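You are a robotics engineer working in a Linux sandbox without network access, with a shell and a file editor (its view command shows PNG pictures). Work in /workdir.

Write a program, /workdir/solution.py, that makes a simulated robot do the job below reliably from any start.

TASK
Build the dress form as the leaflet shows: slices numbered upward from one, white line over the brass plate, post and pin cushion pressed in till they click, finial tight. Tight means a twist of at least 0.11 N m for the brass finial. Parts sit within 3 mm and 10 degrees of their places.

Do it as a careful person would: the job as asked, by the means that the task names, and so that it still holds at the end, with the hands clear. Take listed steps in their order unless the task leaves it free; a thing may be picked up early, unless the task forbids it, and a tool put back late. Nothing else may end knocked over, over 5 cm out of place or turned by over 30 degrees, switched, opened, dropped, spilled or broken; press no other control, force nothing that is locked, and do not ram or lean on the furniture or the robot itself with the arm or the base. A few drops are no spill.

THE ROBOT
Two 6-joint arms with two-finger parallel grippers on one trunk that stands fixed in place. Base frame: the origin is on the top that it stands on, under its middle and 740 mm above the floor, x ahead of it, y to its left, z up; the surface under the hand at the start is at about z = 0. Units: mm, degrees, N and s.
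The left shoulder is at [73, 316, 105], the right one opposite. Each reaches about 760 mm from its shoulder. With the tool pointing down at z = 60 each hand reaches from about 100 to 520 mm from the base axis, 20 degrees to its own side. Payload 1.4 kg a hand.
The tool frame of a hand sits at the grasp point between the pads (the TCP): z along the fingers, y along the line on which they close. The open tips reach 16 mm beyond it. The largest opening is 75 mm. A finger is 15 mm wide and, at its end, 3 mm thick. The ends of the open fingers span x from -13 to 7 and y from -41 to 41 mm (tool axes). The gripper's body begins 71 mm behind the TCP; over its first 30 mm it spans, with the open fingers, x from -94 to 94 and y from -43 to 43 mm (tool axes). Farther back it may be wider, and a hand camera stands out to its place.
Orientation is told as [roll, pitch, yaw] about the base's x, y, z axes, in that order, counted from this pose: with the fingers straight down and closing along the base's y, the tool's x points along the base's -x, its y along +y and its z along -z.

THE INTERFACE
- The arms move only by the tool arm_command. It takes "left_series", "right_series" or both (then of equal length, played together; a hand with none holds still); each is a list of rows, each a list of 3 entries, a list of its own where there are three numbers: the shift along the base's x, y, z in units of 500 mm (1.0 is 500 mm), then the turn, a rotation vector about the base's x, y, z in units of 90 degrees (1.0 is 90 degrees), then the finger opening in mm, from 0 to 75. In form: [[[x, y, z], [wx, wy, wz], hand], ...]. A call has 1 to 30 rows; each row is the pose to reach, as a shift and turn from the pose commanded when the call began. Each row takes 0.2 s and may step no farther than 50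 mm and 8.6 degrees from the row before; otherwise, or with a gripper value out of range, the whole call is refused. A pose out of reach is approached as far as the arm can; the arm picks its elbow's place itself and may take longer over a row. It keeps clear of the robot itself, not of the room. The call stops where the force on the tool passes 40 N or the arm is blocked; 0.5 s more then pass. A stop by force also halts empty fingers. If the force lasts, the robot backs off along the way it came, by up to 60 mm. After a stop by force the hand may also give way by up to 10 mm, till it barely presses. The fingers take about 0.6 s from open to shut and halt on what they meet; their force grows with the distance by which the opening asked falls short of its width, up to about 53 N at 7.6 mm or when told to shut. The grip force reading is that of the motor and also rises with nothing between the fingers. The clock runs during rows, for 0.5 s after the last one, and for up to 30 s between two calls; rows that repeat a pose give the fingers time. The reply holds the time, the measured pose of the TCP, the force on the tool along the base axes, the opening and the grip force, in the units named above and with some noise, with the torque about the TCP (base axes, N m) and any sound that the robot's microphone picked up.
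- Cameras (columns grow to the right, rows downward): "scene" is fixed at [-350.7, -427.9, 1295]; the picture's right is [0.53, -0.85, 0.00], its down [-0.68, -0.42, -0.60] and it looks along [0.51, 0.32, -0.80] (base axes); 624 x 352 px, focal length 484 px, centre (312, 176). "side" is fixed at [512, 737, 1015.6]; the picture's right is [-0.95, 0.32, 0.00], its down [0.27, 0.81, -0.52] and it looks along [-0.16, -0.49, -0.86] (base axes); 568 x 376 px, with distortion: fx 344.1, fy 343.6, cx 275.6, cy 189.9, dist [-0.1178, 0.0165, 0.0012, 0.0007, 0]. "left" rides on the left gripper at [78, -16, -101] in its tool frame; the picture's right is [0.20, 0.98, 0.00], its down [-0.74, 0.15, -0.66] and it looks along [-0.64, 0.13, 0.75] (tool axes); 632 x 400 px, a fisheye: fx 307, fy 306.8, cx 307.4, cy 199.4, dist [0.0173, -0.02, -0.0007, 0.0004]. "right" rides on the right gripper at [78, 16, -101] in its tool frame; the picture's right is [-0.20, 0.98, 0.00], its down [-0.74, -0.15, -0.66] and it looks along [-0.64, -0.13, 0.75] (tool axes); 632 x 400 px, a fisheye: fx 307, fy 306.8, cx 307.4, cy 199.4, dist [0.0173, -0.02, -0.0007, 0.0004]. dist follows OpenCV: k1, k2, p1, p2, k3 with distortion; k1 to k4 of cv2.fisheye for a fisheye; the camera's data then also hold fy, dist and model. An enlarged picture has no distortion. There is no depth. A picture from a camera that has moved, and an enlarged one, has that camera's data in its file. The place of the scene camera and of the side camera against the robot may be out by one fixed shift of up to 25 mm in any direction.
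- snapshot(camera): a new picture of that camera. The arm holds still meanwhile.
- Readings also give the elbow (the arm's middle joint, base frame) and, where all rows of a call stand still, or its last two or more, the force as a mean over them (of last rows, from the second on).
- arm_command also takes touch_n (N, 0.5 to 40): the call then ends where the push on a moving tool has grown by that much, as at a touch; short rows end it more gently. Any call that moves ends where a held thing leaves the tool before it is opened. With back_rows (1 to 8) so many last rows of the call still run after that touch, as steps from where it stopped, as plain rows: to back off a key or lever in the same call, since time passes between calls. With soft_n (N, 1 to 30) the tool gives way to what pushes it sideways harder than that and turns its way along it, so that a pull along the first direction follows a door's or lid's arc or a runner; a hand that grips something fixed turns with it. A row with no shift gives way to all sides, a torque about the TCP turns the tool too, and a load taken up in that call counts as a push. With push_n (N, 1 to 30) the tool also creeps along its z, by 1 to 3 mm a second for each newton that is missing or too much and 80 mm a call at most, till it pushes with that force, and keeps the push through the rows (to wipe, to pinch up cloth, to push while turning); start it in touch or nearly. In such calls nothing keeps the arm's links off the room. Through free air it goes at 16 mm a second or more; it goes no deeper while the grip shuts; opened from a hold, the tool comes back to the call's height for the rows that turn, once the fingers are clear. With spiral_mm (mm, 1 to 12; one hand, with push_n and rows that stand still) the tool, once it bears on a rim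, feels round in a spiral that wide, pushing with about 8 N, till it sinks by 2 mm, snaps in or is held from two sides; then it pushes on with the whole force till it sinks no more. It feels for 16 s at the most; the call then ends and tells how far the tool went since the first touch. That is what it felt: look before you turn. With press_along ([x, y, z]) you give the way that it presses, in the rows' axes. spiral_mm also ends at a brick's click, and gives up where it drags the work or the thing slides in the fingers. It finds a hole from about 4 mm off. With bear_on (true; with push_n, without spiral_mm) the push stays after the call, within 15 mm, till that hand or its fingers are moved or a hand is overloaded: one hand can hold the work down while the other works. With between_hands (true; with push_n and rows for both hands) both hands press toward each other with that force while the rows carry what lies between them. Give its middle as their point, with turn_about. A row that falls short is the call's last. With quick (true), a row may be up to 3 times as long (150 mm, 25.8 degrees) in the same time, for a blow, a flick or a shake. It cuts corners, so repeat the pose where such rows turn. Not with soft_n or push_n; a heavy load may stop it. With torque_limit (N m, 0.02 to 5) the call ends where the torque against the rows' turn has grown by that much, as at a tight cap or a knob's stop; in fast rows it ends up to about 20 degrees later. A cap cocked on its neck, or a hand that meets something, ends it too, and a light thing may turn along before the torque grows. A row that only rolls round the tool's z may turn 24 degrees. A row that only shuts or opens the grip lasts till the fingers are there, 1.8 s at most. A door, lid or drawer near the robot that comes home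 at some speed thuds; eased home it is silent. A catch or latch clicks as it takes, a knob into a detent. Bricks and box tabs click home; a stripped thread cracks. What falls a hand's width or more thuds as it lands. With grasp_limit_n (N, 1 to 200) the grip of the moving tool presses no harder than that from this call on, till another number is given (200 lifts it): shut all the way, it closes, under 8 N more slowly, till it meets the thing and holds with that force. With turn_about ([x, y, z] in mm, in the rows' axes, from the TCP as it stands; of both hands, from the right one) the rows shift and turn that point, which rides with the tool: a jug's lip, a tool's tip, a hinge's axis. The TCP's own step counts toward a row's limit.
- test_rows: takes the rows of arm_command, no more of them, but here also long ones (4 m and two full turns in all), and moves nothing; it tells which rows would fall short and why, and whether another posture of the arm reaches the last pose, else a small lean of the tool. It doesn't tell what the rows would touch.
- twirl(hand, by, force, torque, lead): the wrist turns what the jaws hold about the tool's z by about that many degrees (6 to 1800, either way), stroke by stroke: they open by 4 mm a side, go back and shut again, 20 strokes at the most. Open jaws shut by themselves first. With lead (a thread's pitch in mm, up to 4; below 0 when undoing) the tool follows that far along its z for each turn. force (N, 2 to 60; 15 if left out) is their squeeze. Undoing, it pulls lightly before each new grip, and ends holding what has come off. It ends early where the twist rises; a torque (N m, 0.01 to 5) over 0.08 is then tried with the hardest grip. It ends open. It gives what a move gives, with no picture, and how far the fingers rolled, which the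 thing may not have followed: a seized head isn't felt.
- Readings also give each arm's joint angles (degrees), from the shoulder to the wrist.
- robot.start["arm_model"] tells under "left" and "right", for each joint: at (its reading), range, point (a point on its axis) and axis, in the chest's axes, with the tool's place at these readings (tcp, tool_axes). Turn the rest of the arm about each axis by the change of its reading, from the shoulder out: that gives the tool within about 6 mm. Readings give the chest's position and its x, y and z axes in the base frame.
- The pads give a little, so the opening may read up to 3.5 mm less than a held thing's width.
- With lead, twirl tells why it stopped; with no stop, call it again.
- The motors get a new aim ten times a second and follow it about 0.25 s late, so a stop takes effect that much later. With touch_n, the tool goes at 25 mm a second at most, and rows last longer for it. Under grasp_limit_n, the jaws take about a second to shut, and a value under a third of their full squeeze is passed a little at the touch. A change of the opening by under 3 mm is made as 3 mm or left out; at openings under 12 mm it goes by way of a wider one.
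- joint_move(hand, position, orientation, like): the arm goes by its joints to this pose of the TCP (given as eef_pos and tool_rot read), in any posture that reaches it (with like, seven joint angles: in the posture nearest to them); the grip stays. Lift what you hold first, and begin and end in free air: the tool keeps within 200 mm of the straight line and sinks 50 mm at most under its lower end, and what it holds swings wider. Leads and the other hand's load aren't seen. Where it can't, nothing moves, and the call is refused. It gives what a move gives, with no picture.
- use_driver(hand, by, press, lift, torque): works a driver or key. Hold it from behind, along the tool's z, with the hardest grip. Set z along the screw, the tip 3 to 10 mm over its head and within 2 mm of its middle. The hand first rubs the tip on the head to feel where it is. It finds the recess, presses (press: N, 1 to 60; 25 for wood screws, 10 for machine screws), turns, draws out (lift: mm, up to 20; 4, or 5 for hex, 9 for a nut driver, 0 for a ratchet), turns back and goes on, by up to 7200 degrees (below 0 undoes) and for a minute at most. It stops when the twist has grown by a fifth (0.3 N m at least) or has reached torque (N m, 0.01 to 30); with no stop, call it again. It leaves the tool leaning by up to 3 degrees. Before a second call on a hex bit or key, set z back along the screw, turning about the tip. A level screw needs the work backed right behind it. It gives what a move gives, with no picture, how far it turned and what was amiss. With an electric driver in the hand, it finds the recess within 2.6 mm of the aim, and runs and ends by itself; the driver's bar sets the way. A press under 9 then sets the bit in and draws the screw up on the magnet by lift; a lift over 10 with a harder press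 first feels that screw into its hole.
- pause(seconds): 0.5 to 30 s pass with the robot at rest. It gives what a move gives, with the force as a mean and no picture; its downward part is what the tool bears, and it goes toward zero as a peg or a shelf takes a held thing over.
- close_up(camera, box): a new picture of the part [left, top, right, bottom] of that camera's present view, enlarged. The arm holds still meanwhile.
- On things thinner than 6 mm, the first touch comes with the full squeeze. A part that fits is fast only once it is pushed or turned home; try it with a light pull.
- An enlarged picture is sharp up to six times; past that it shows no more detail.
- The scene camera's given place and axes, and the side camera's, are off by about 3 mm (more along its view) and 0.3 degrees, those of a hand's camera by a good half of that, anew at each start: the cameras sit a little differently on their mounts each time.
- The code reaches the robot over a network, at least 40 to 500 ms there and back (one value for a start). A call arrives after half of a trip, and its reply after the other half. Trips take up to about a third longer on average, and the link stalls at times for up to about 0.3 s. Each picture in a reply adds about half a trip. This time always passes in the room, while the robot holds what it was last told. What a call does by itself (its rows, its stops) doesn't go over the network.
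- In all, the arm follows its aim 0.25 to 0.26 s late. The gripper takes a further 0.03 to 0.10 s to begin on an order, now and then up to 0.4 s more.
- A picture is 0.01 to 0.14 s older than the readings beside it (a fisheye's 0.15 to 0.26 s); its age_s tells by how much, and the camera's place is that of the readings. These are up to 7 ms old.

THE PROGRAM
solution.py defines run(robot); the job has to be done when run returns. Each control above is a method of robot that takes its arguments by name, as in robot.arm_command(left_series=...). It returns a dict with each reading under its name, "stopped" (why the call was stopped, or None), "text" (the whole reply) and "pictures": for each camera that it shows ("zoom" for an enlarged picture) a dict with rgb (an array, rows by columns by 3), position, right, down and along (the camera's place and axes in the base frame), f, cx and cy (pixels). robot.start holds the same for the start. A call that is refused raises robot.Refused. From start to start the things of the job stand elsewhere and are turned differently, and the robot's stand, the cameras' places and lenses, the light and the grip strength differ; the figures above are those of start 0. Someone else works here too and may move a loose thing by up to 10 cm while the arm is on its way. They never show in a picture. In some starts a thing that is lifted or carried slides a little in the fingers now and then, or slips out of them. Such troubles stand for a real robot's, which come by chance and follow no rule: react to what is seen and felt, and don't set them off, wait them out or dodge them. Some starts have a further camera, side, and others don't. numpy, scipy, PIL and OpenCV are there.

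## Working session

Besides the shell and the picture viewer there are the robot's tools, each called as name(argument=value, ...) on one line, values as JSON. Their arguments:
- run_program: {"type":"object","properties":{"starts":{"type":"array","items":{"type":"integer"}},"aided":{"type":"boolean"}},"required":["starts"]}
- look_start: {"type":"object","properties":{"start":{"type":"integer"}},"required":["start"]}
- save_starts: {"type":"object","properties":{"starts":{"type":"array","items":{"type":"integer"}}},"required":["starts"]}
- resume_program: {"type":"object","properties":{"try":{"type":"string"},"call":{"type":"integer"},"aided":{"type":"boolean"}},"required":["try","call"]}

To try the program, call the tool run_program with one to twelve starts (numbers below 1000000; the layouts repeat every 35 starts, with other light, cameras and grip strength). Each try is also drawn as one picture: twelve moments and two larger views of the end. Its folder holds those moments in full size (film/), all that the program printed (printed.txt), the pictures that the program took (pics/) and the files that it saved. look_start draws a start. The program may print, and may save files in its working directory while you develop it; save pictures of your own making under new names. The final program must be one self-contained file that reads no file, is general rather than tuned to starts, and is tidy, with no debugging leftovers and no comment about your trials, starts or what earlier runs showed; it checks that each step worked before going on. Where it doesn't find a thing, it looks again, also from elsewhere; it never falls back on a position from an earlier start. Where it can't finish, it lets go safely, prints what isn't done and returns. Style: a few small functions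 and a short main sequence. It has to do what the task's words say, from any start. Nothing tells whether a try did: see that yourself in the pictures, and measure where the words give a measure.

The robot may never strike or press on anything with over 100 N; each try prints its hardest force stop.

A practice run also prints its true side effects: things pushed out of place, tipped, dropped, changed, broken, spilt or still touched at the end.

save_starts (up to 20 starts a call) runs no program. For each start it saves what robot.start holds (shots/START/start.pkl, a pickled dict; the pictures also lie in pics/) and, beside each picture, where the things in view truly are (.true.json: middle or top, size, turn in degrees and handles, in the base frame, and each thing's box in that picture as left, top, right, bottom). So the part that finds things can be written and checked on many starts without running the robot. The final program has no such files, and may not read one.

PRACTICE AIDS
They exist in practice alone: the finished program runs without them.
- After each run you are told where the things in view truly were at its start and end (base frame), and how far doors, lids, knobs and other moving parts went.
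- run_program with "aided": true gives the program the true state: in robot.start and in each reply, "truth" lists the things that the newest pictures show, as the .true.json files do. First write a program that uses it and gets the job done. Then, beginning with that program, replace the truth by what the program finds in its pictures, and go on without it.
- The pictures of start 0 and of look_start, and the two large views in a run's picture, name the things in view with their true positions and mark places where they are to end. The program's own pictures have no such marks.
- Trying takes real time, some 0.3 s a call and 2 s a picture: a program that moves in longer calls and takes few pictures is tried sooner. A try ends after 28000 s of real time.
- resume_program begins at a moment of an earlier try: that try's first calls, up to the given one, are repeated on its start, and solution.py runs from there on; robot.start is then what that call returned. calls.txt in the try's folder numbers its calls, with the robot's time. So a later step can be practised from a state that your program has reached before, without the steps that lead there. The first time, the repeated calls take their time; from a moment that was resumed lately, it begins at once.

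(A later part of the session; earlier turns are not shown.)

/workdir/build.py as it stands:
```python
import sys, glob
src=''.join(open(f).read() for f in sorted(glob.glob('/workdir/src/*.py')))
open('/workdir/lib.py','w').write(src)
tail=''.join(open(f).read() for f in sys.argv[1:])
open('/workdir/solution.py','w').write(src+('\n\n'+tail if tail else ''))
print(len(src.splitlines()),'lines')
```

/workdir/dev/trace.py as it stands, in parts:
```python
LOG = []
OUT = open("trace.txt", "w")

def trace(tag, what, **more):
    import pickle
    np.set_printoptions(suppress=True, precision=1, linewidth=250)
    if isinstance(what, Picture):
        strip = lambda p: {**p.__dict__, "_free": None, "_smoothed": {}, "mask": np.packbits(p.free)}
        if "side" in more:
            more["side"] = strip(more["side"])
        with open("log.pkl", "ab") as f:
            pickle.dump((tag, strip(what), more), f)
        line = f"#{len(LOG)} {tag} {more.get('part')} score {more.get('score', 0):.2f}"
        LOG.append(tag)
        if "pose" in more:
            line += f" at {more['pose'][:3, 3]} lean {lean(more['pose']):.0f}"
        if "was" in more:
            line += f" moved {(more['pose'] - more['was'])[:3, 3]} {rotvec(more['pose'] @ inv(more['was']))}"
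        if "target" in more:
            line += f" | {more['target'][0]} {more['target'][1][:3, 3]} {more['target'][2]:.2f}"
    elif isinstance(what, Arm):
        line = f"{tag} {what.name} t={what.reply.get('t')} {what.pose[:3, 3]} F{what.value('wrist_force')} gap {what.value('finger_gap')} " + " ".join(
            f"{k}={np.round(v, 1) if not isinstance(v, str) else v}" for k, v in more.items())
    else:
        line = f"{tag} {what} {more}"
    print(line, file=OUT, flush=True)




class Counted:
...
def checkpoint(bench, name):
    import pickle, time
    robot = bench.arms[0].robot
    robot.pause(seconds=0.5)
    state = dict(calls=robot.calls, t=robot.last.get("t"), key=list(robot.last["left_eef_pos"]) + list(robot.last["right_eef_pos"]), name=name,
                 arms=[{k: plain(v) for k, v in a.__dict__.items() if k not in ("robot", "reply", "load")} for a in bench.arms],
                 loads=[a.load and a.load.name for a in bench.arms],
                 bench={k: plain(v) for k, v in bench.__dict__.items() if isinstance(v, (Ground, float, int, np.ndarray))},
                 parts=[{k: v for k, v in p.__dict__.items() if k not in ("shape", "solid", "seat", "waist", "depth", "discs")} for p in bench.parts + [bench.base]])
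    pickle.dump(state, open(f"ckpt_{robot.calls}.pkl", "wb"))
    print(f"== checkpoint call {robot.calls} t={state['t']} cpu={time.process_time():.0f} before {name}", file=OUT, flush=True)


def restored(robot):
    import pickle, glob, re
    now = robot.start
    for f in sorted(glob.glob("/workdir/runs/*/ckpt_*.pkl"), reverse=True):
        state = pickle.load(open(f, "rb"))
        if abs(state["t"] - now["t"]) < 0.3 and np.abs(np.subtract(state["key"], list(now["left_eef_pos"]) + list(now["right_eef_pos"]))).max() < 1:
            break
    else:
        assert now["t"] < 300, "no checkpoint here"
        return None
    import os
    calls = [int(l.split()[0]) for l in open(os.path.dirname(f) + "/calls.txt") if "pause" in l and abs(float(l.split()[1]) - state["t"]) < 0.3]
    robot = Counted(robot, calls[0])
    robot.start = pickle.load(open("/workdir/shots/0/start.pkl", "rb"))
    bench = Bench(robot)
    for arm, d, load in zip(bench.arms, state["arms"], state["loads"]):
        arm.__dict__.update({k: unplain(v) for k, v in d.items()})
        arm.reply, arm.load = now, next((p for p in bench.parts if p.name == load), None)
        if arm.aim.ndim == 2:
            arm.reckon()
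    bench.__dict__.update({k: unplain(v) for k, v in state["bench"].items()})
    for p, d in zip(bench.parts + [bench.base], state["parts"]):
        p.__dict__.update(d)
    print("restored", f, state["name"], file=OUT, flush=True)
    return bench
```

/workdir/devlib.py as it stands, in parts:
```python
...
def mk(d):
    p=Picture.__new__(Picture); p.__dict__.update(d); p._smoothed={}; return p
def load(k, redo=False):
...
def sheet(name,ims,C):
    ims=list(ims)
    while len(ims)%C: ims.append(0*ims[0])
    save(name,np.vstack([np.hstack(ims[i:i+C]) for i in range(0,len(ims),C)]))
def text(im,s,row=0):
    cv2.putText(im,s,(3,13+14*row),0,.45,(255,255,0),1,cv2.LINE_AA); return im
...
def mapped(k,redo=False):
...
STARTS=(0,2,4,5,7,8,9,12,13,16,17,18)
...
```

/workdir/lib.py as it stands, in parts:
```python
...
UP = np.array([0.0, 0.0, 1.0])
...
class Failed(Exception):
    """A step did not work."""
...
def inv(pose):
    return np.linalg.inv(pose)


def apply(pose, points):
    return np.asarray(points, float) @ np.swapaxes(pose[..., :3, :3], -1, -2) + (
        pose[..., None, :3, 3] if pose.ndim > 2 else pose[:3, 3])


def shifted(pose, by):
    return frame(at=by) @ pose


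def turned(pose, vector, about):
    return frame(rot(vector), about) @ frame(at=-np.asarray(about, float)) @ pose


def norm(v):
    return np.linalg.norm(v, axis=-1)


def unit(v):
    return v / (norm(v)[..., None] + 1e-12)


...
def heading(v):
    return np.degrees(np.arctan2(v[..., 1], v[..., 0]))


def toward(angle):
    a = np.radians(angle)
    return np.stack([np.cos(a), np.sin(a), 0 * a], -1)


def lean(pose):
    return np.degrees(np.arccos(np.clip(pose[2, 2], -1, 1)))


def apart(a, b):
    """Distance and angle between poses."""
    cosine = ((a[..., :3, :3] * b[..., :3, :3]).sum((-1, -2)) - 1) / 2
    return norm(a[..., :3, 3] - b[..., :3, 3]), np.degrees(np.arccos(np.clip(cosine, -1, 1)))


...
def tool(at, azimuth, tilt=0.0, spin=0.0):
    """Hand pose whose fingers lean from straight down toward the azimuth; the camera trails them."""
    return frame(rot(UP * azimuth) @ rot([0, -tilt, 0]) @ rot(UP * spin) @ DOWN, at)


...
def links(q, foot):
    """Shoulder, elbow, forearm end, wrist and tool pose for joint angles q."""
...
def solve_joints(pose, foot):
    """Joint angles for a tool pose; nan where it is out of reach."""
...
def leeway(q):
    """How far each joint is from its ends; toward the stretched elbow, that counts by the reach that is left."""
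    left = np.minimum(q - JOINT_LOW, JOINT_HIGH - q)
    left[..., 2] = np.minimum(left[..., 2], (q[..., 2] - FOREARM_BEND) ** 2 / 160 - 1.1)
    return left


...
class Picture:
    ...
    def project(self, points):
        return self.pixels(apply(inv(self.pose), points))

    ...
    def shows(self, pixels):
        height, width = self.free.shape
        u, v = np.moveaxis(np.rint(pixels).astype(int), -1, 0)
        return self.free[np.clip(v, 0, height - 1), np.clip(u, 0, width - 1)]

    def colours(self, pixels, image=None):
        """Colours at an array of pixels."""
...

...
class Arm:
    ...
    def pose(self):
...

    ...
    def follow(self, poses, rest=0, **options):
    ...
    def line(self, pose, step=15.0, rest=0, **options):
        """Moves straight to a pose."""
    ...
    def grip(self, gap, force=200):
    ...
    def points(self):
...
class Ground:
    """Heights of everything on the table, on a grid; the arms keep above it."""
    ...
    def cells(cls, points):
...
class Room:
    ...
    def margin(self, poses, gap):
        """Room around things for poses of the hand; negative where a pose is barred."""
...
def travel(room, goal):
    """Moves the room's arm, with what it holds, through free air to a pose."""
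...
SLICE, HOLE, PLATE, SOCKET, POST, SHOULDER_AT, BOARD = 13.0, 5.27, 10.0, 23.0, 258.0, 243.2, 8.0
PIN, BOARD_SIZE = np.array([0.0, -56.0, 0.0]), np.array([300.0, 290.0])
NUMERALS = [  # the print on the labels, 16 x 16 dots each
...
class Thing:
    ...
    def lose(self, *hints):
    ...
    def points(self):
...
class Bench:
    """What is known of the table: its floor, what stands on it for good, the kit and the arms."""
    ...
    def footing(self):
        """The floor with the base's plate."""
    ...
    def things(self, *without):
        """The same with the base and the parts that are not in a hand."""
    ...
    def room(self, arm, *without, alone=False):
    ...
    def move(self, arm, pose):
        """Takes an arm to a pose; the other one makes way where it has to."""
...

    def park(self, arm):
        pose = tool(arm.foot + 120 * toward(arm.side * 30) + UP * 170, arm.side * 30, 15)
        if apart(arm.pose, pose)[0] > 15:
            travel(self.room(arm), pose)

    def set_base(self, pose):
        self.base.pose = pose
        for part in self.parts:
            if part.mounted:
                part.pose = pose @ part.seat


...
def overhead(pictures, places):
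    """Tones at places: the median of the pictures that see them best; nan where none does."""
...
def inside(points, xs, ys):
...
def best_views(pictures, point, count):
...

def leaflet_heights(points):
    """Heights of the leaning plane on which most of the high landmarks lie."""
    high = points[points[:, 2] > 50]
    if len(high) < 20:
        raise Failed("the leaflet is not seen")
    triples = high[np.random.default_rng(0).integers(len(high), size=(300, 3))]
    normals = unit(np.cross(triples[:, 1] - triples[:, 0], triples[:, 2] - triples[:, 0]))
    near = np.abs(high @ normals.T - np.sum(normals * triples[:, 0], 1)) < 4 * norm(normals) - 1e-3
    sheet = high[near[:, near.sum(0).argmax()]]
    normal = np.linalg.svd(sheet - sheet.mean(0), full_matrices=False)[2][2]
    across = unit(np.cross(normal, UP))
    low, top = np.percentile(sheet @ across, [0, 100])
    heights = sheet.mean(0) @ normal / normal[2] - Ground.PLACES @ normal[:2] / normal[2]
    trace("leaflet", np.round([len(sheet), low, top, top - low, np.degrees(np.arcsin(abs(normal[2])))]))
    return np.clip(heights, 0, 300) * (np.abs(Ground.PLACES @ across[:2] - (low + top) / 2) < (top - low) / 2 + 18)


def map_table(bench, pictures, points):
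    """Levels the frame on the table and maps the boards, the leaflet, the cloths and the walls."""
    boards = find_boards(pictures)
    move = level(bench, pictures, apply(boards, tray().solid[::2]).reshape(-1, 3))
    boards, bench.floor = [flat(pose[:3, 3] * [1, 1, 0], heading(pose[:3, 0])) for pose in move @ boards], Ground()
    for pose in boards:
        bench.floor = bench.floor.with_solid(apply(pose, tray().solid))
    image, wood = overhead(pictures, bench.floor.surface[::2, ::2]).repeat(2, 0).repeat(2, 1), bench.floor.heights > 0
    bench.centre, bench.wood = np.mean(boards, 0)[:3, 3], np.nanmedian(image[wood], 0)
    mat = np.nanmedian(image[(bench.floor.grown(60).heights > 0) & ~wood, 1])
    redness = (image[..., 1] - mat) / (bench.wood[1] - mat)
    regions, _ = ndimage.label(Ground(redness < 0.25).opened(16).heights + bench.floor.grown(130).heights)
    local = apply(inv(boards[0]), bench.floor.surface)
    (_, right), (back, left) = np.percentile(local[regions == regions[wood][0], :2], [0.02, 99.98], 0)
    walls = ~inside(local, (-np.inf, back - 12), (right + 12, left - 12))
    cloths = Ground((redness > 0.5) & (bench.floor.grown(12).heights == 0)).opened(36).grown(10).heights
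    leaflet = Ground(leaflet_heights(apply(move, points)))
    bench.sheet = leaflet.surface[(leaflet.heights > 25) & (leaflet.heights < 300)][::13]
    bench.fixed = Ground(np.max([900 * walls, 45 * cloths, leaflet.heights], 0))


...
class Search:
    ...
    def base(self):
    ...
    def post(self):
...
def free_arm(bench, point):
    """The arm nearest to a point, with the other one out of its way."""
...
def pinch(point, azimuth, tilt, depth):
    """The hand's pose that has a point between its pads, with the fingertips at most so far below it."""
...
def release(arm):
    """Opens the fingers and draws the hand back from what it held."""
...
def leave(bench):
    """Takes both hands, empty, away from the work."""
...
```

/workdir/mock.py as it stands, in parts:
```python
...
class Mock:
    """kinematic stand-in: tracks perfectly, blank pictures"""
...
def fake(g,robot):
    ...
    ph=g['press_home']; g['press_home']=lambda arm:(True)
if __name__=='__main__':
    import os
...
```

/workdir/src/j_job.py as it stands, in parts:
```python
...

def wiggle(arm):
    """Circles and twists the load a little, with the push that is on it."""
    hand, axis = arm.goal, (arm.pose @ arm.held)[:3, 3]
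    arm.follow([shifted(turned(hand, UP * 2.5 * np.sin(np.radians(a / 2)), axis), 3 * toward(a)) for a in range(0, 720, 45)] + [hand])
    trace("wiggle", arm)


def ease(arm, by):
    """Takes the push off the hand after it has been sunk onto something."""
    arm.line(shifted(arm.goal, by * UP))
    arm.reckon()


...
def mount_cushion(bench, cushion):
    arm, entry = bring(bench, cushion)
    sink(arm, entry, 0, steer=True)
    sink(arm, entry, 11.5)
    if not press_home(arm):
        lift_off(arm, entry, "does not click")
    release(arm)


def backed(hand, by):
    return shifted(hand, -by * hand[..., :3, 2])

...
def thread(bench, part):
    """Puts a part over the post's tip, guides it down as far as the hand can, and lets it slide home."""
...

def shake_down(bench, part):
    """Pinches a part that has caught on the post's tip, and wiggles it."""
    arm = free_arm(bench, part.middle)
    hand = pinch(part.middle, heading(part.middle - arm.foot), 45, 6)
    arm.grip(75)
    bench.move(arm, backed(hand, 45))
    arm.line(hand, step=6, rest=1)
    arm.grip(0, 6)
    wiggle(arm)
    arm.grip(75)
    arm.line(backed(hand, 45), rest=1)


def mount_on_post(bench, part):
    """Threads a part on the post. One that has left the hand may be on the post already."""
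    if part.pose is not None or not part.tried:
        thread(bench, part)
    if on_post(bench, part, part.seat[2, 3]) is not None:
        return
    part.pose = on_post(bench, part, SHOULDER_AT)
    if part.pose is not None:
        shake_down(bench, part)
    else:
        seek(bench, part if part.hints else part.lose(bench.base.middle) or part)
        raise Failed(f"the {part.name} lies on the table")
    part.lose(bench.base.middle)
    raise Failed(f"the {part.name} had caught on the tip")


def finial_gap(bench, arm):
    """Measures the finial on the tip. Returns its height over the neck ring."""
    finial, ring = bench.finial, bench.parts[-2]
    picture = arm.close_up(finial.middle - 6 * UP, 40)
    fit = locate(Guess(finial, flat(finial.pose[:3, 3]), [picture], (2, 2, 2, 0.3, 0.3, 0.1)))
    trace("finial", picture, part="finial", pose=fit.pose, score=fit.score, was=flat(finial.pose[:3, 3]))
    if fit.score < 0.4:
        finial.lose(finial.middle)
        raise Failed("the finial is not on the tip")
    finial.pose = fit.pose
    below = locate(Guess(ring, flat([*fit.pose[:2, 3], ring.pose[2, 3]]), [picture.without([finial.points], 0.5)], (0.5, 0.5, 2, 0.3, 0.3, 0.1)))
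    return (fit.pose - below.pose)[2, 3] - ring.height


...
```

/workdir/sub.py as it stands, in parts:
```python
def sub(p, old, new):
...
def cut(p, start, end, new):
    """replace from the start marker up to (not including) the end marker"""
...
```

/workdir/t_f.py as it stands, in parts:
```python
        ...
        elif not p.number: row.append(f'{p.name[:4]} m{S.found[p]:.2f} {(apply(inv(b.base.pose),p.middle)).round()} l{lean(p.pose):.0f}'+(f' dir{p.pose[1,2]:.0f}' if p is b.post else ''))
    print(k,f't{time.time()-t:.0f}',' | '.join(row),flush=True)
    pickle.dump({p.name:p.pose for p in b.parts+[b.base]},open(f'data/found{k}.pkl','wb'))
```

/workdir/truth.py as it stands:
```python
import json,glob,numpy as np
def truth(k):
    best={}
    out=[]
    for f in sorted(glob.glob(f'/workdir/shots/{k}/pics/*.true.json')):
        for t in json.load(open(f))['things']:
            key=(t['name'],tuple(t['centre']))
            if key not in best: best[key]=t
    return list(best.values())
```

```bash
cd /workdir; python3 - <<'E'
from sub import *
p='j_job'
cut(p,'def shake_down','def finial_gap','''def shake_down(bench, part):
    """Pinches a part that has caught on the post's tip, and wiggles it."""
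    arm = free_arm(bench, part.middle)
    hand = pinch(part.middle, heading(part.middle - arm.foot), 45, 6)
    arm.grip(75)
    bench.move(arm, backed(hand, 45))
    arm.line(hand, step=6, rest=1)
    arm.grip(0, 6)
    wiggle(arm, part.middle)
    arm.grip(75)
    arm.line(backed(hand, 45), rest=1)


def settled(bench, part):
    """Tells if a part sits in its place on the post; one that has caught on the tip is shaken down first."""
    for _ in range(3):
        if on_post(bench, part, part.seat[2, 3]) is not None:
            return True
        part.pose = on_post(bench, part, SHOULDER_AT)
        if part.pose is None:
            break
        shake_down(bench, part)
    part.lose(*part.hints, bench.base.middle)
    return False


def mount_on_post(bench, part):
    """Threads a part on the post, unless it has got there already after it left the hand."""
    if not (part.pose is None and part.tried and settled(bench, part)):
        thread(bench, part)
        if not settled(bench, part):
            raise Failed(f"the {part.name} is not in its place")


''')
cut(p,'def wiggle','def ease','''def wiggle(arm, axis):
    """Circles and twists the hand a little about an upright axis, with the push that is on it."""
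    hand = arm.goal
    arm.follow([shifted(turned(hand, UP * 2.5 * np.sin(np.radians(a / 2)), axis), 3 * toward(a)) for a in range(0, 720, 45)] + [hand])
    trace("wiggle", arm)


''')
s=open('src/j_job.py').read().replace('wiggle(arm)\n','wiggle(arm, bench.base.middle)\n'); open('src/j_job.py','w').write(s)
sub(p,'''    release(arm)


def on_post''','''    release(arm)
    part.pose = bench.base.pose @ part.seat


def on_post''')
E
cat > dev/full.py <<'E'


_persist = persist


def persist(bench, step, *args, **k):
    import time
    trace("==", step.__name__, part=args and args[0].name, cpu=round(time.process_time()))
    _persist(bench, step, *args, **k)
    checkpoint(bench, f"after {step.__name__} {args and args[0].name}")


def run(robot):
    bench = restored(robot) or Bench(Counted(robot))
    try:
        if bench.centre is None:
            persist(bench, survey)
            import pickle
            pickle.dump((bench.arms[0].robot.start, [{**p.__dict__, "_free": None, "_smoothed": {}} for p in bench.pictures]), open("survey2.pkl", "wb"))
        if not bench.cushion.mounted:
            if not getattr(bench, "located", 0):
                bench.located = 1
                persist(bench, locate_all)
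            if STOP == "locate":
                return
            persist(bench, turn_base)
        for part in bench.parts:
            if not part.mounted:
                persist(bench, mount, part)
            if part.name == STOP:
                return
        print("The dress form is built.")
    except Missing as reason:
        print(f"Giving up, as {reason}. Not mounted:", ", ".join(part.name for part in bench.parts if not part.mounted))
    leave(bench)
    trace("end", bench.arms[0], calls=bench.arms[0].robot.calls)


STOP = None
E
python3 - <<'E'
from sub import *
p='dev/trace.py'
sub(p,'''key=list(robot.last["left_eef_pos"])''','''start=(robot.start["arm_model"], {k: v for k, v in robot.start.items() if k not in ("pictures", "truth")}, {n: robot.start["pictures"][n] for n in ("left", "right")}), key=list(robot.last["left_eef_pos"])''')
sub(p,'''    robot.start = pickle.load(open("/workdir/shots/0/start.pkl", "rb"))
''','''    robot.start = {**state["start"][1], "pictures": state["start"][2]}
''')
sub(p,'''sorted(glob.glob("/workdir/runs/*/ckpt_*.pkl"), reverse=True):''','''sorted(glob.glob("/workdir/runs/*/ckpt_*.pkl"), reverse=True) if now["t"] > 5 else []:''')
sub(p,'''if k not in ("robot", "reply", "load")}''','''if k not in ("robot", "reply", "load", "fisheye")}''')
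sub(p,'''        assert now["t"] < 300, "no checkpoint here"''','''        assert now["t"] < 5, "no checkpoint here"''')
sub(p,'''    pickle.dump(state, open(f"ckpt_{robot.calls}.pkl", "wb"))''','''    import gzip
    pickle.dump(state, gzip.open(f"ckpt_{robot.calls}_{state['t']}.pkz", "wb", 1))''')
sub(p,'''sorted(glob.glob("/workdir/runs/*/ckpt_*.pkl"), reverse=True) if now["t"] > 5 else []:
        state = pickle.load(open(f, "rb"))''','''sorted(glob.glob("/workdir/runs/*/ckpt_*.pkz"), reverse=True):
        if abs(float(f[:-4].split("_")[-1]) - now["t"]) > 0.3:
            continue
        state = pickle.load(gzip.open(f, "rb"))''')
sub(p,'import pickle, glob, re','import pickle, glob, gzip')
sub(p,'''"mask": np.packbits(p.free)}''','''"mask": np.packbits(p.free), "rgb": cv2.imencode(".jpg", p.rgb, [1, 97, cv2.IMWRITE_JPEG_SAMPLING_FACTOR, cv2.IMWRITE_JPEG_SAMPLING_FACTOR_444])[1]}''')
sub('devlib.py','''        p=mk(d)
''','''        p=mk(d)
        if p.rgb.ndim<3: p.rgb=cv2.imdecode(p.rgb,1)
''')
E
cat > mockall.py <<'E'
import sys,os,time,pickle,traceback
from mock import *
import devlib
def world(k,g,bench):
    b,_=devlib.mapped(k); F=pickle.load(open(f'/workdir/data/found{k}.pkl','rb'))
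    for a,c in zip(bench.arms,b.arms): a.errors,a.stand=c.errors,c.stand
    bench.centre,bench.wood,bench.sheet=b.centre,b.wood,b.sheet; bench.floor,bench.fixed=g['Ground'](b.floor.heights),g['Ground'](b.fixed.heights)
    for p in bench.parts+[bench.base]: p.pose=F[p.name]
    if bench.post.pose[1,2]>0: bench.post.pose=turned(bench.post.pose,UP*180,bench.post.middle)
def setup(k):
    os.makedirs(f'/tmp/mock{k}',exist_ok=True); os.chdir(f'/tmp/mock{k}')
    r=Mock(pickle.load(open(f'/workdir/shots/{k}/start.pkl','rb')))
    g={'__name__':'lib'}; exec(compile(open('/workdir/lib.py').read(),'/workdir/lib.py','exec'),g); fake(g,r)
    out=open('trace.txt','w'); notes=[]
    def trace(tag,what,**m):
        if tag in('restage','fetch','FAILED'): notes.append((tag,what,m)); print(tag,getattr(what,'name',what),m,file=out,flush=True)
        if tag=='FAILED': print(traceback.format_exc(),file=out,flush=True)
    g['trace']=trace; g['merit']=lambda *a:1.0; g['print']=lambda *a:notes.append(('print',' '.join(map(str,a)),0))
    st=g['stroke']; g['stroke']=lambda *a:(st(*a),True)[1]; fg=g['finial_gap']; g['finial_gap']=lambda *a:(fg(*a),2)[1]
    g['survey']=lambda bench:world(k,g,bench)
    return r,g,notes
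if __name__=='__main__':
    for k in map(int,sys.argv[1:]):
        t=time.time(); r,g,notes=setup(k)
        try: g['run'](r)
        except Exception: traceback.print_exc(limit=-3)
        print(k,'calls',r.calls,f't{time.time()-t:.0f}','restaged:',[m['part'].replace('slice ','s') for tag,_,m in notes if tag=='restage'],
              'costly:',[(m['part'],round(m['cost'][0],1)) for tag,_,m in notes if tag=='fetch' and m['cost'][0]>7],[w for tag,w,_ in notes if tag=='print'],flush=True)
E
python3 build.py; export OMP_NUM_THREADS=1 OPENBLAS_NUM_THREADS=1; df -h /workdir | tail -1; timeout 560 python3 mockall.py 0 & timeout 560 python3 mockall.py 5; wait
```

```text
2326 lines
/dev/vda        252G  3.8G   78G   5% /
5 calls 1 t7 restaged: [] costly: [] ['Trying again: no room for the right arm', 'Trying again: no room for the right arm', 'Trying again: no room for the right arm', 'Trying again: no room for the right arm', 'Trying again: no room for the right arm', 'Trying again: no room for the right arm', 'Trying again: no room for the right arm', 'Giving up, as it went wrong 7 times. Not mounted: pin cushion, post, collar, stem, slice 1, slice 2, slice 3, slice 4, slice 5, slice 6, slice 7, slice 8, slice 9, slice 10, slice 11, slice 12, neck, neck ring, finial']
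0 calls 69 t42 restaged: [] costly: [] ['Trying again: no way to grasp the collar', 'Trying again: no way to grasp the collar', 'Trying again: no way to grasp the collar', 'Trying again: no way to grasp the collar', 'Trying again: no way to grasp the collar', 'Trying again: no way to grasp the collar', 'Trying again: no way to grasp the collar', 'Giving up, as it went wrong 7 times. Not mounted: collar, stem, slice 1, slice 2, slice 3, slice 4, slice 5, slice 6, slice 7, slice 8, slice 9, slice 10, slice 11, slice 12, neck, neck ring, finial']
```

```bash
cd /workdir; export OMP_NUM_THREADS=1 OPENBLAS_NUM_THREADS=1; cat > t_lf.py <<'E'
from devlib import *
ims=[]
for k in STARTS:
    b,pics=mapped(k); F=pickle.load(open(f'data/found{k}.pkl','rb')); L=apply(inv(F['base']),b.sheet); 
    n=np.linalg.lstsq(L*[0,1,1]+[1,0,0],L[:,0],rcond=None)[0]
    print(k,L.min(0).round(),L.max(0).round(),n.round(2),[(p,apply(inv(F['base']),F[p][:3,3]).round()) for p in F if apply(inv(F['base']),F[p][:3,3])[0]>175 and p!='post'])
E
python3 t_lf.py
```

```text
0 [ 215. -203.   17.] [376. 247. 291.] [206.96   0.01   0.57] [('collar', array([255., 261.,  -9.])), ('stem', array([ 281., -428.,   -9.])), ('slice 6', array([ 185., -275.,   -1.]))]
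2 [ 205. -217.   16.] [366. 220. 291.] [197.61   0.01   0.58] [('slice 1', array([ 242., -282.,   -6.]))]
4 [ 208. -224.   16.] [368. 194. 288.] [200.52  -0.01   0.58] [('collar', array([331., 282., -10.])), ('slice 1', array([ 293., -335.,   -9.]))]
5 [ 214. -198.   15.] [377. 242. 290.] [209.35  -0.02   0.57] [('pin cushion', array([315., 291., -10.])), ('slice 6', array([ 201., -278.,   -3.]))]
7 [ 216. -237.   15.] [374. 201. 290.] [207.75  -0.     0.57] [('collar', array([211., 228., -10.])), ('stem', array([ 324., -343.,   -9.]))]
8 [ 218. -186.   16.] [378. 251. 291.] [210.96  -0.01   0.57] [('collar', array([301., 287.,  -9.])), ('stem', array([ 202., -263.,    4.])), ('neck', array([ 310., -236.,  -10.])), ('neck ring', array([214., 443.,  -9.]))]
9 [ 217. -201.   16.] [379. 245. 290.] [210.34  -0.01   0.58] [('slice 10', array([317., 305.,  -9.])), ('neck', array([ 235., -356.,   -9.]))]
12 [ 205. -208.   16.] [367. 219. 290.] [197.75  -0.01   0.58] [('stem', array([ 210., -396.,    4.]))]
13 [ 204. -205.   16.] [372. 228. 290.] [199.81  -0.03   0.58] [('neck', array([ 259., -315.,  -10.]))]
16 [ 208. -216.   15.] [381. 210. 290.] [205.54  -0.04   0.58] [('neck', array([ 305., -300.,  -10.]))]
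17 [ 212. -213.   16.] [375. 226. 291.] [203.04   0.     0.59] []
18 [ 207. -200.   15.] [374. 227. 290.] [201.41   0.02   0.58] [('neck ring', array([207., 462., -11.]))]
```

```bash
cd /workdir; export OMP_NUM_THREADS=1 OPENBLAS_NUM_THREADS=1; cat > t_lf.py <<'E'
from devlib import *
ims=[]
for k in (0,7,8,16):
    b,pics=mapped(k); S=b.sheet; c=S.mean(0); n=np.linalg.svd(S-c,full_matrices=False)[2][2]; a=unit(np.cross(UP,n)); a*=np.sign(a[1]); u=np.cross(n,a); u*=np.sign(u[2])
    o=c-u*c[2]/u[2]; o+=a*((((S-o)@a).max()+((S-o)@a).min())/2)
    P=o+a*np.arange(260,-260,-.75)[None,:,None]+u*np.arange(340,-30,-.75)[:,None,None]
    Ls=[np.where(p.shows(p.project(P))[...,None],p.colours(p.project(P)),np.nan) for p in best_views(pics,c,10)]
    im=np.nan_to_num(np.nanmedian(Ls,0))
    for v in range(-250,251,50): im[::4,int((260-v)/.75)]=(255,0,0)
    for v in range(0,301,50): im[int((340-v)/.75),::4]=(255,0,0)
    ims.append(im); print(np.ptp(S@a))
sheet('a',ims,2)
E
python3 t_lf.py 2>/dev/null
```

```text
449.0800037088431
439.19388365289217
436.5131240667598
420.97539396904136
```

View /workdir/v/a.png

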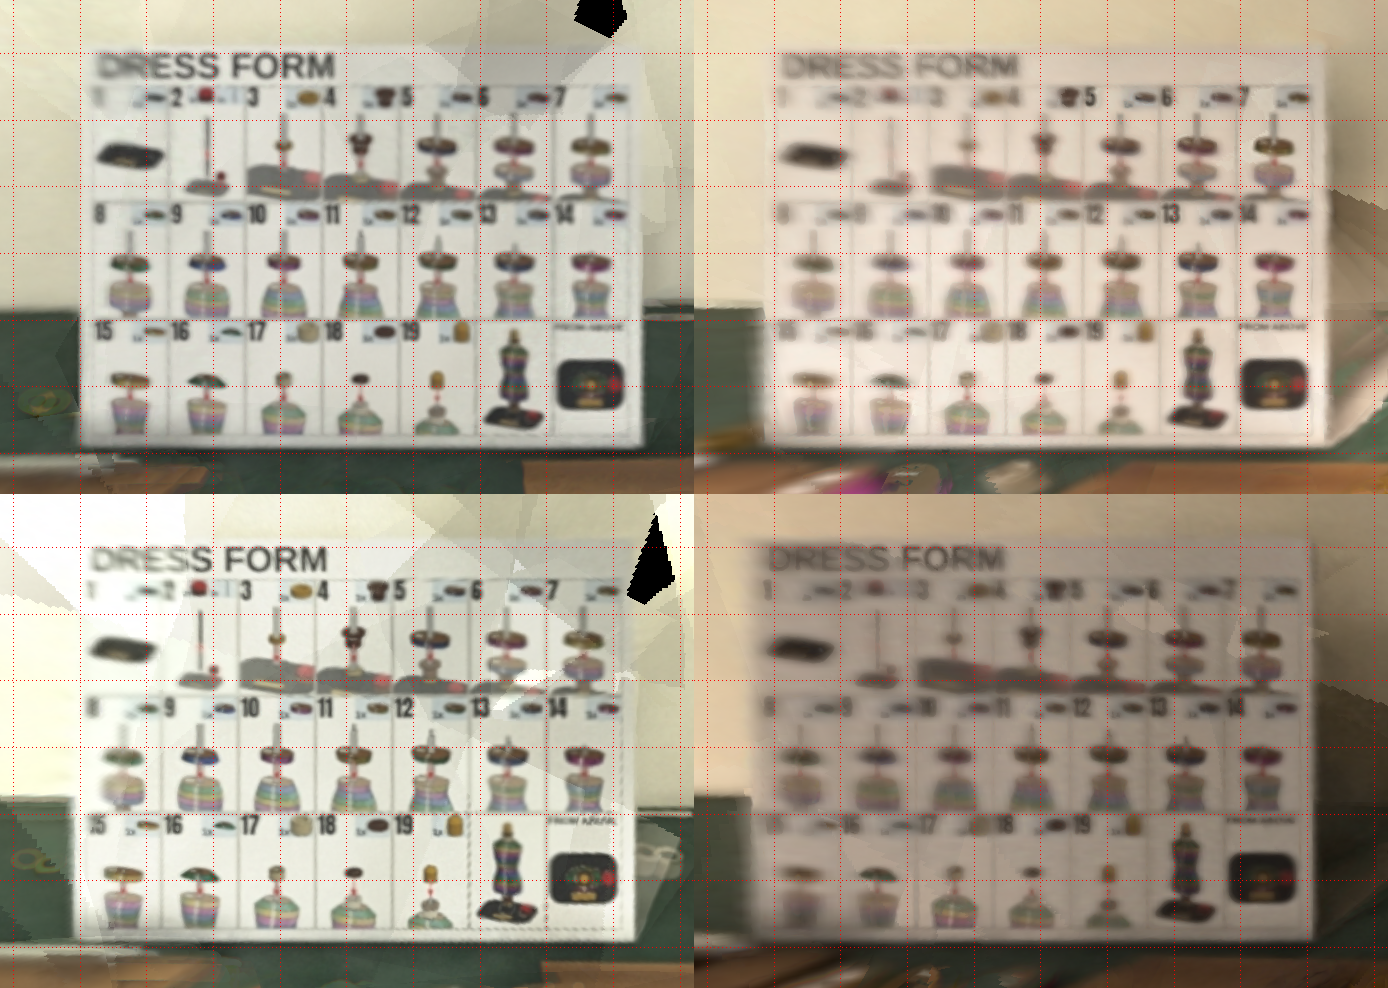

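```bash
cd /workdir; python3 - <<'E'
from sub import *
p='h_table'
cut(p,'def leaflet_heights','def map_table','''def leaflet_heights(pictures, points):
    """Heights of the leaflet: the leaning plane with most of the high landmarks, as wide as it is bright."""
    high = points[points[:, 2] > 50]
    if len(high) < 20:
        raise Failed("the leaflet is not seen")
    triples = high[np.random.default_rng(0).integers(len(high), size=(300, 3))]
    normals = unit(np.cross(triples[:, 1] - triples[:, 0], triples[:, 2] - triples[:, 0]))
    near = np.abs(high @ normals.T - np.sum(normals * triples[:, 0], 1)) < 4 * norm(normals) - 1e-3
    sheet = high[near[:, near.sum(0).argmax()]]
    centre, normal = sheet.mean(0), np.linalg.svd(sheet - sheet.mean(0), full_matrices=False)[2][2]
    across = unit(np.cross(normal, UP))
    upward, steps = np.cross(across, normal), np.mean(np.percentile(sheet @ across, [1, 99])) + np.arange(-45, 46 + LEAFLET) - LEAFLET / 2
    strip = centre + (steps - centre @ across)[:, None, None] * across + (np.arange(10, 50, 3) - centre[2])[:, None] * upward / upward[2]
    rises = np.nan_to_num(ndimage.gaussian_filter1d(overhead(pictures, strip)[..., 0], 2, 0, 1)).mean(1)
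    middle = steps[np.argmax(rises[:-LEAFLET] - rises[LEAFLET:])] + LEAFLET / 2
    trace("leaflet", np.round([len(sheet), middle - steps.mean(), np.max(rises[:-LEAFLET] - rises[LEAFLET:]) * 100]))
    heights = centre @ normal / normal[2] - Ground.PLACES @ normal[:2] / normal[2]
    return np.clip(heights, 0, 275) * (np.abs(Ground.PLACES @ across[:2] - middle) < LEAFLET / 2 + 2)


''')
sub(p,'leaflet_heights(apply(move, points))','leaflet_heights(pictures, apply(move, points))')
sub(p,'(leaflet.heights < 300)','(leaflet.heights < 275)')
sub('f_things','''PIN, BOARD_SIZE = np.array([0.0, -56.0, 0.0]), np.array([300.0, 290.0])''','''PIN, BOARD_SIZE, LEAFLET = np.array([0.0, -56.0, 0.0]), np.array([300.0, 290.0]), 420''')
cut('g_bench','    def park','    def set_base','''    def park(self, arm):
        """Folds an arm back, toward its own side as far as there is room."""
        poses = np.array([tool(arm.foot + 120 * toward(arm.side * a) + UP * 170, arm.side * a, 15) for a in (30, 15, 0, -15, -30)])
        pose = poses[self.room(arm, alone=True).margin(poses, arm.gap).argmax()]
        if apart(arm.pose, pose)[0] > 15:
            travel(self.room(arm), pose)

''')
E
python3 build.py; export OMP_NUM_THREADS=1 OPENBLAS_NUM_THREADS=1; cat > t_lf.py <<'E'
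from devlib import *
import sys
lib.trace=lambda t,w,**k: print(w,end=' ') if t=='leaflet' else None
for k in map(int,sys.argv[1:]):
    b,pics=mapped(k,True); F=pickle.load(open(f'data/found{k}.pkl','rb')); L=apply(inv(F['base']),b.sheet)
    w=b.fixed.heights[200]==900; ys=Ground.PLACES[200,:,1]
    print(k,L.min(0).round(),L.max(0).round(),'free y',ys[~w][[0,-1]],'x',Ground.PLACES[:,0,0][b.fixed.heights[:,450]<900][-1],flush=True)
E
python3 t_lf.py 0 2 4 5 7 8 >/tmp/o1 2>&1 & python3 t_lf.py 9 12 13 16 17 18 > /tmp/o2 2>&1; wait; cat /tmp/o1 /tmp/o2
```

```text
2331 lines
[489.   4.  21.] 0 [ 215. -200.   16.] [361. 224. 266.] free y [-650.  916.] x 732.0
[444.  -4.  23.] 2 [ 207. -215.   16.] [352. 210. 266.] free y [-644.  924.] x 722.0
[358.   1.  22.] 4 [ 208. -218.   16.] [354. 205. 264.] free y [-646.  920.] x 720.0
[295.   1.  15.] 5 [ 214. -192.   15.] [364. 233. 265.] free y [-346. 1186.] x 736.0
[261.  -4.  18.] 7 [ 216. -233.   15.] [360. 191. 265.] free y [-344. 1190.] x 736.0
[441.  -4.  16.] 8 [ 218. -185.   16.] [364. 240. 265.] free y [-640.  930.] x 728.0
[421.   2.  23.] 9 [ 217. -190.   16.] [365. 234. 265.] free y [-890.  626.] x 726.0
[428.   1.  17.] 12 [ 205. -209.   16.] [352. 215. 265.] free y [-548. 1018.] x 728.0
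[384. -13.  17.] 13 [ 203. -200.   16.] [357. 226. 265.] free y [-448. 1118.] x 722.0
[247. -10.  17.] 16 [ 206. -209.   15.] [367. 218. 264.] free y [-344. 1186.] x 730.0
[256.  16.  17.] 17 [ 212. -209.   16.] [360. 215. 266.] free y [-342. 1188.] x 744.0
[237.  -9.  20.] 18 [ 207. -196.   15.] [359. 227. 265.] free y [-436. 1128.] x 720.0
```

```bash
cd /workdir; export OMP_NUM_THREADS=1 OPENBLAS_NUM_THREADS=1; sed -i "s/\[w for tag,w,_ in notes if tag=='print'\]/sorted({w[:70] for tag,w,_ in notes if tag=='print'})/" mockall.py; timeout 570 python3 mockall.py 0 2 4 >/tmp/o1 2>&1 & timeout 570 python3 mockall.py 5 7 8 > /tmp/o2 2>&1; wait; cat /tmp/o1 /tmp/o2
```

```text
0 calls 590 t212 restaged: ['stem', 'stem', 'stem', 's1', 's5', 's6', 's7'] costly: [] ['Giving up, as it went wrong 7 times. Not mounted: slice 7, slice 8, sl', "Trying again: a pose is out of the left arm's reach"]
2 calls 514 t160 restaged: ['s1', 's2', 's3', 's6', 's7', 's8', 's10', 's11'] costly: [('slice 11', np.float64(7.3))] ['Giving up, as it went wrong 7 times. Not mounted: slice 12, neck, neck', 'Trying again: no way to grasp the slice 12']
4 calls 621 t147 restaged: ['s1', 's3', 's6', 's7', 's8', 's11'] costly: [('slice 11', np.float64(7.3)), ('slice 11', np.float64(8.0))] ['The dress form is built.', 'Trying again: the fingers missed the slice 11']
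5 calls 1 t9 restaged: [] costly: [] ['Giving up, as it went wrong 7 times. Not mounted: pin cushion, post, c', 'Trying again: no room for the right arm']
7 calls 0 t9 restaged: [] costly: [] ['Giving up, as it went wrong 7 times. Not mounted: pin cushion, post, c', 'Trying again: no room for the right arm']
8 calls 101 t241 restaged: [] costly: [] ['Giving up, as it went wrong 7 times. Not mounted: stem, slice 1, slice', 'Trying again: no place for the stem']
```

```bash
cd /workdir; export OMP_NUM_THREADS=1 OPENBLAS_NUM_THREADS=1; python3 - <<'E'
from sub import *
sub('h_table','''    walls = ~inside(local, (-np.inf, back - 12), (right + 12, left - 12))
''','''    feet = apply(inv(boards[0]), [arm.foot for arm in bench.arms])[:, 1]
    walls = ~inside(local, (-np.inf, back - 12), (min(right + 12, feet.min() - 115), max(left - 12, feet.max() + 115)))
''')
E
python3 build.py; python3 t_lf.py 0 2 4 5 7 8 >/tmp/o1 2>&1 & python3 t_lf.py 9 12 13 16 17 18 > /tmp/o2 2>&1; wait; grep -v "^  \|^Trace\|^$" /tmp/mock0/trace.txt | head -24 | cut -c1-200; grep -A14 -m1 FAILED /tmp/mock0/trace.txt | grep File;  grep -A14 -m1 FAILED /tmp/mock4/trace.txt | cut -c1-150; cat > t_map.py <<'E'
from devlib import *
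import sys
lib.trace=lambda *a,**k:None
ims=[]
for k in map(int,sys.argv[1:]):
    b,pics=mapped(k); F=pickle.load(open(f'data/found{k}.pkl','rb'))
    for p in b.parts+[b.base]: p.pose=F[p.name]
    h=b.things().heights; f=b.footing().heights
    im=np.dstack([np.clip(h*4,0,255)*(h>0)*.7+60*(h>0),f*8+np.clip(h,0,255)*.3,f*8]).astype(np.uint8)
    im=np.ascontiguousarray(im[::-1,::-1])
    for p in b.parts:
        r,c=Ground.cells(p.middle); u,v=1049-c,479-r
        cv2.putText(im,str(p.number or p.name[-4:]),(int(u)-8,int(v)+4),0,.4,(255,255,255),1,cv2.LINE_AA)
        if p.number or lean(p.pose)>45:
            d=p.pose[:3,0 if p.number else 2]*14; cv2.line(im,(int(u),int(v)),(int(u-d[1]),int(v-d[0])),(255,255,0),1)
    r,c=Ground.cells(b.centre); u=int(np.clip(1049-c,350,700)); ims.append(text(np.ascontiguousarray(im[40:440,u-350:u+350]),f'start {k}'))
sheet('a',ims,2)
E
python3 t_map.py 0 2 8 5
```

```text
2332 lines
fetch left {'part': 'pin cushion', 'cost': (np.float64(0.4388427956997272), np.float64(0.07518647383650065)), 'tilt': np.float64(9.999999999999975)}
fetch left {'part': 'post', 'cost': (np.float64(1.233562252779227), np.float64(0.140666796354658)), 'tilt': np.float64(65.0)}
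fetch left {'part': 'collar', 'cost': (np.float64(2.2529621391881154), np.float64(0.1229815107858352)), 'tilt': np.float64(39.99999999999999)}
restage right {'part': 'stem', 'to': array([232.,  60.,   0.]), 'cost': np.float64(4.85861543436368)}
FAILED a pose is out of the left arm's reach {}
lib.Failed: a pose is out of the left arm's reach
restage right {'part': 'stem', 'to': array([232.,  60.,   0.]), 'cost': np.float64(4.938065376246835)}
FAILED a pose is out of the left arm's reach {}
lib.Failed: a pose is out of the left arm's reach
restage right {'part': 'stem', 'to': array([ 152., -132.,    0.]), 'cost': np.float64(5.044076824790871)}
fetch left {'part': 'stem', 'cost': (np.float64(0.7338665736855101), np.float64(0.3702302100491465)), 'tilt': np.float64(39.99999999999999)}
restage left {'part': 'slice 1', 'to': array([152., -52.,   0.]), 'cost': np.float64(3.968245243258321)}
fetch left {'part': 'slice 1', 'cost': (np.float64(0.5055191098735438), np.float64(0.14188274623718009)), 'tilt': np.float64(39.99999999999999)}
fetch left {'part': 'slice 2', 'cost': (np.float64(0.5093411059545547), np.float64(0.14188274623718009)), 'tilt': np.float64(39.99999999999999)}
fetch left {'part': 'slice 3', 'cost': (np.float64(2.6468246832419933), np.float64(2.28312051724728)), 'tilt': np.float64(39.99999999999999)}
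fetch left {'part': 'slice 4', 'cost': (np.float64(4.295042180808935), np.float64(3.9298471685137044)), 'tilt': np.float64(45.00000000000001)}
restage left {'part': 'slice 5', 'to': array([232., 588.,   0.]), 'cost': np.float64(11.86416513254996)}
fetch left {'part': 'slice 5', 'cost': (np.float64(4.708150518139048), np.float64(4.344514154502685)), 'tilt': np.float64(45.00000000000001)}
restage right {'part': 'slice 6', 'to': array([248., -36.,   8.]), 'cost': np.float64(3.08003813229485)}
fetch left {'part': 'slice 6', 'cost': (np.float64(0.5031434229421905), np.float64(0.1395070593058269)), 'tilt': np.float64(39.99999999999999)}
restage left {'part': 'slice 7', 'to': array([168., -20.,   0.]), 'cost': np.float64(2.776549409866563)}
fetch left {'part': 'slice 7', 'cost': (np.float64(0.5028220655260953), np.float64(0.1391857018897317)), 'tilt': np.float64(39.99999999999999)}
FAILED a pose is out of the left arm's reach {}
lib.Failed: a pose is out of the left arm's reach
  File "/workdir/lib.py", line 2304, in persist
  File "/workdir/lib.py", line 2273, in mount
  File "/workdir/lib.py", line 2181, in mount_on_post
  File "/workdir/lib.py", line 2114, in thread
  File "/workdir/lib.py", line 2051, in bring
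FAILED the fingers missed the slice 11 {}
Traceback (most recent call last):
  File "/workdir/lib.py", line 2304, in persist
    return step(bench, *args)
  File "/workdir/lib.py", line 2273, in mount
    steps.get(part, mount_on_post)(bench, part)
    ~~~~~~~~~~~~~~~~~~~~~~~~~~~~~~^^^^^^^^^^^^^
  File "/workdir/lib.py", line 2181, in mount_on_post
    thread(bench, part)
    ~~~~~~^^^^^^^^^^^^^
  File "/workdir/lib.py", line 2114, in thread
    arm, entry = bring(bench, part)
                 ~~~~~^^^^^^^^^^^^^
  File "/workdir/lib.py", line 2051, in bring
    arm, entry = fetch(bench, part), entry_height(bench, part)
```

View /workdir/v/a.png

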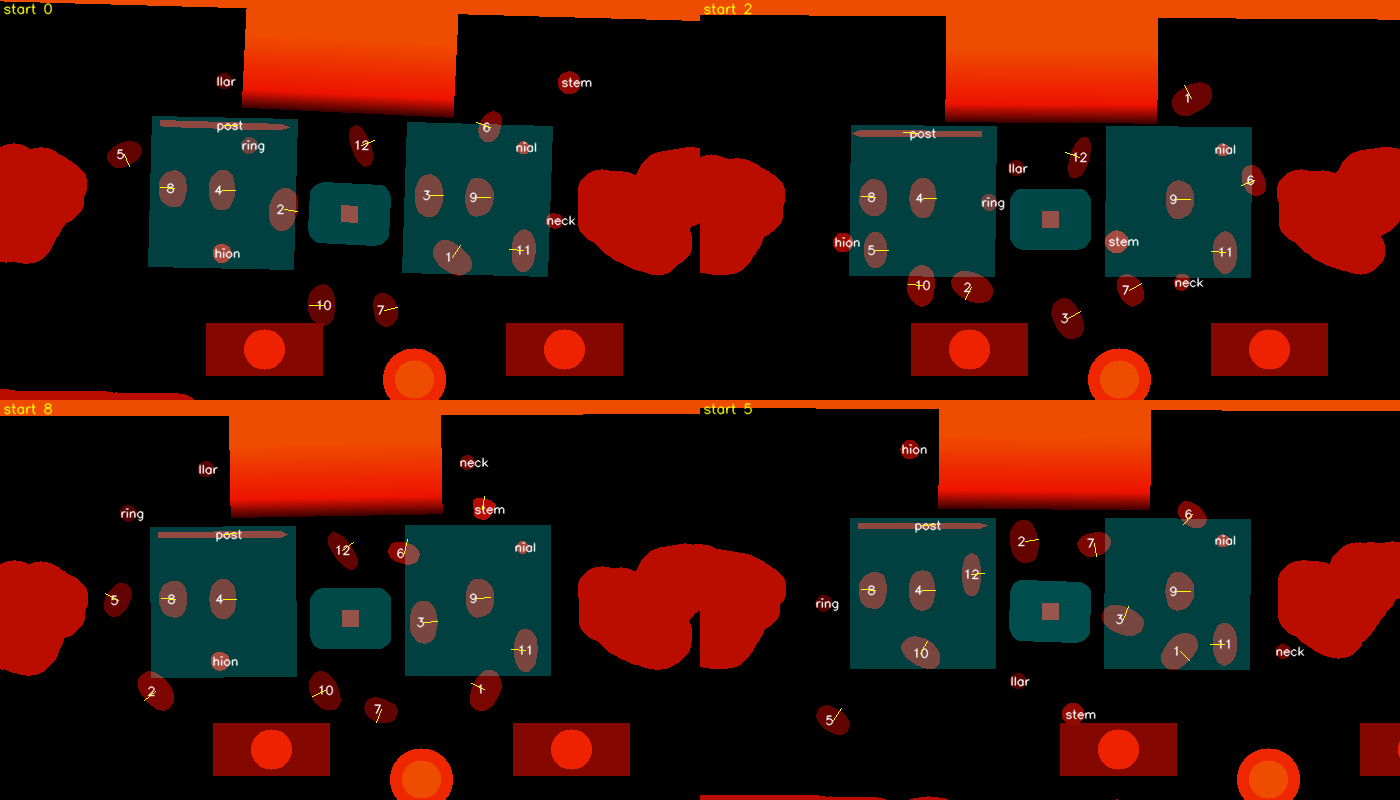

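```bash
cd /workdir; export OMP_NUM_THREADS=1 OPENBLAS_NUM_THREADS=1; python3 - <<'E'
from devlib import *
lib.trace=lambda *a,**k:None
b,_=mapped(0); a=b.arms[0]
for r,z,t in ((120,170,15),(150,170,15),(150,190,25),(120,190,30),(170,200,25),(150,220,35),(130,150,15)):
    q=solve_joints(tool(a.foot+r*toward(30)+UP*z,30,t),a.foot); print(r,z,t,q.round(),leeway(q).min().round(), links(q,a.foot*0)[1][:3,3].round())
E
```

```text
120 170 15 [ 30. -36. 118.  83.   0.   0.] 5.0 [-116.  -67.  320.]
150 170 15 [ 30. -29. 115.  79.   0.   0.] 9.0 [-95. -55. 335.]
150 190 25 [ 30. -37. 115.  77.   0.   0.] 11.0 [-120.  -69.  316.]
120 190 30 [ 30. -47. 118.  79.   0.   0.] 9.0 [-151.  -87.  284.]
170 200 25 [ 30. -32. 111.  76.   0.   0.] 12.0 [-104.  -60.  329.]
150 220 35 [ 30. -43. 112.  76.  -0.  -0.] 12.0 [-138.  -80.  299.]
130 150 15 [ 30. -35. 122.  78.   0.   0.] 10.0 [-114.  -66.  321.]
```

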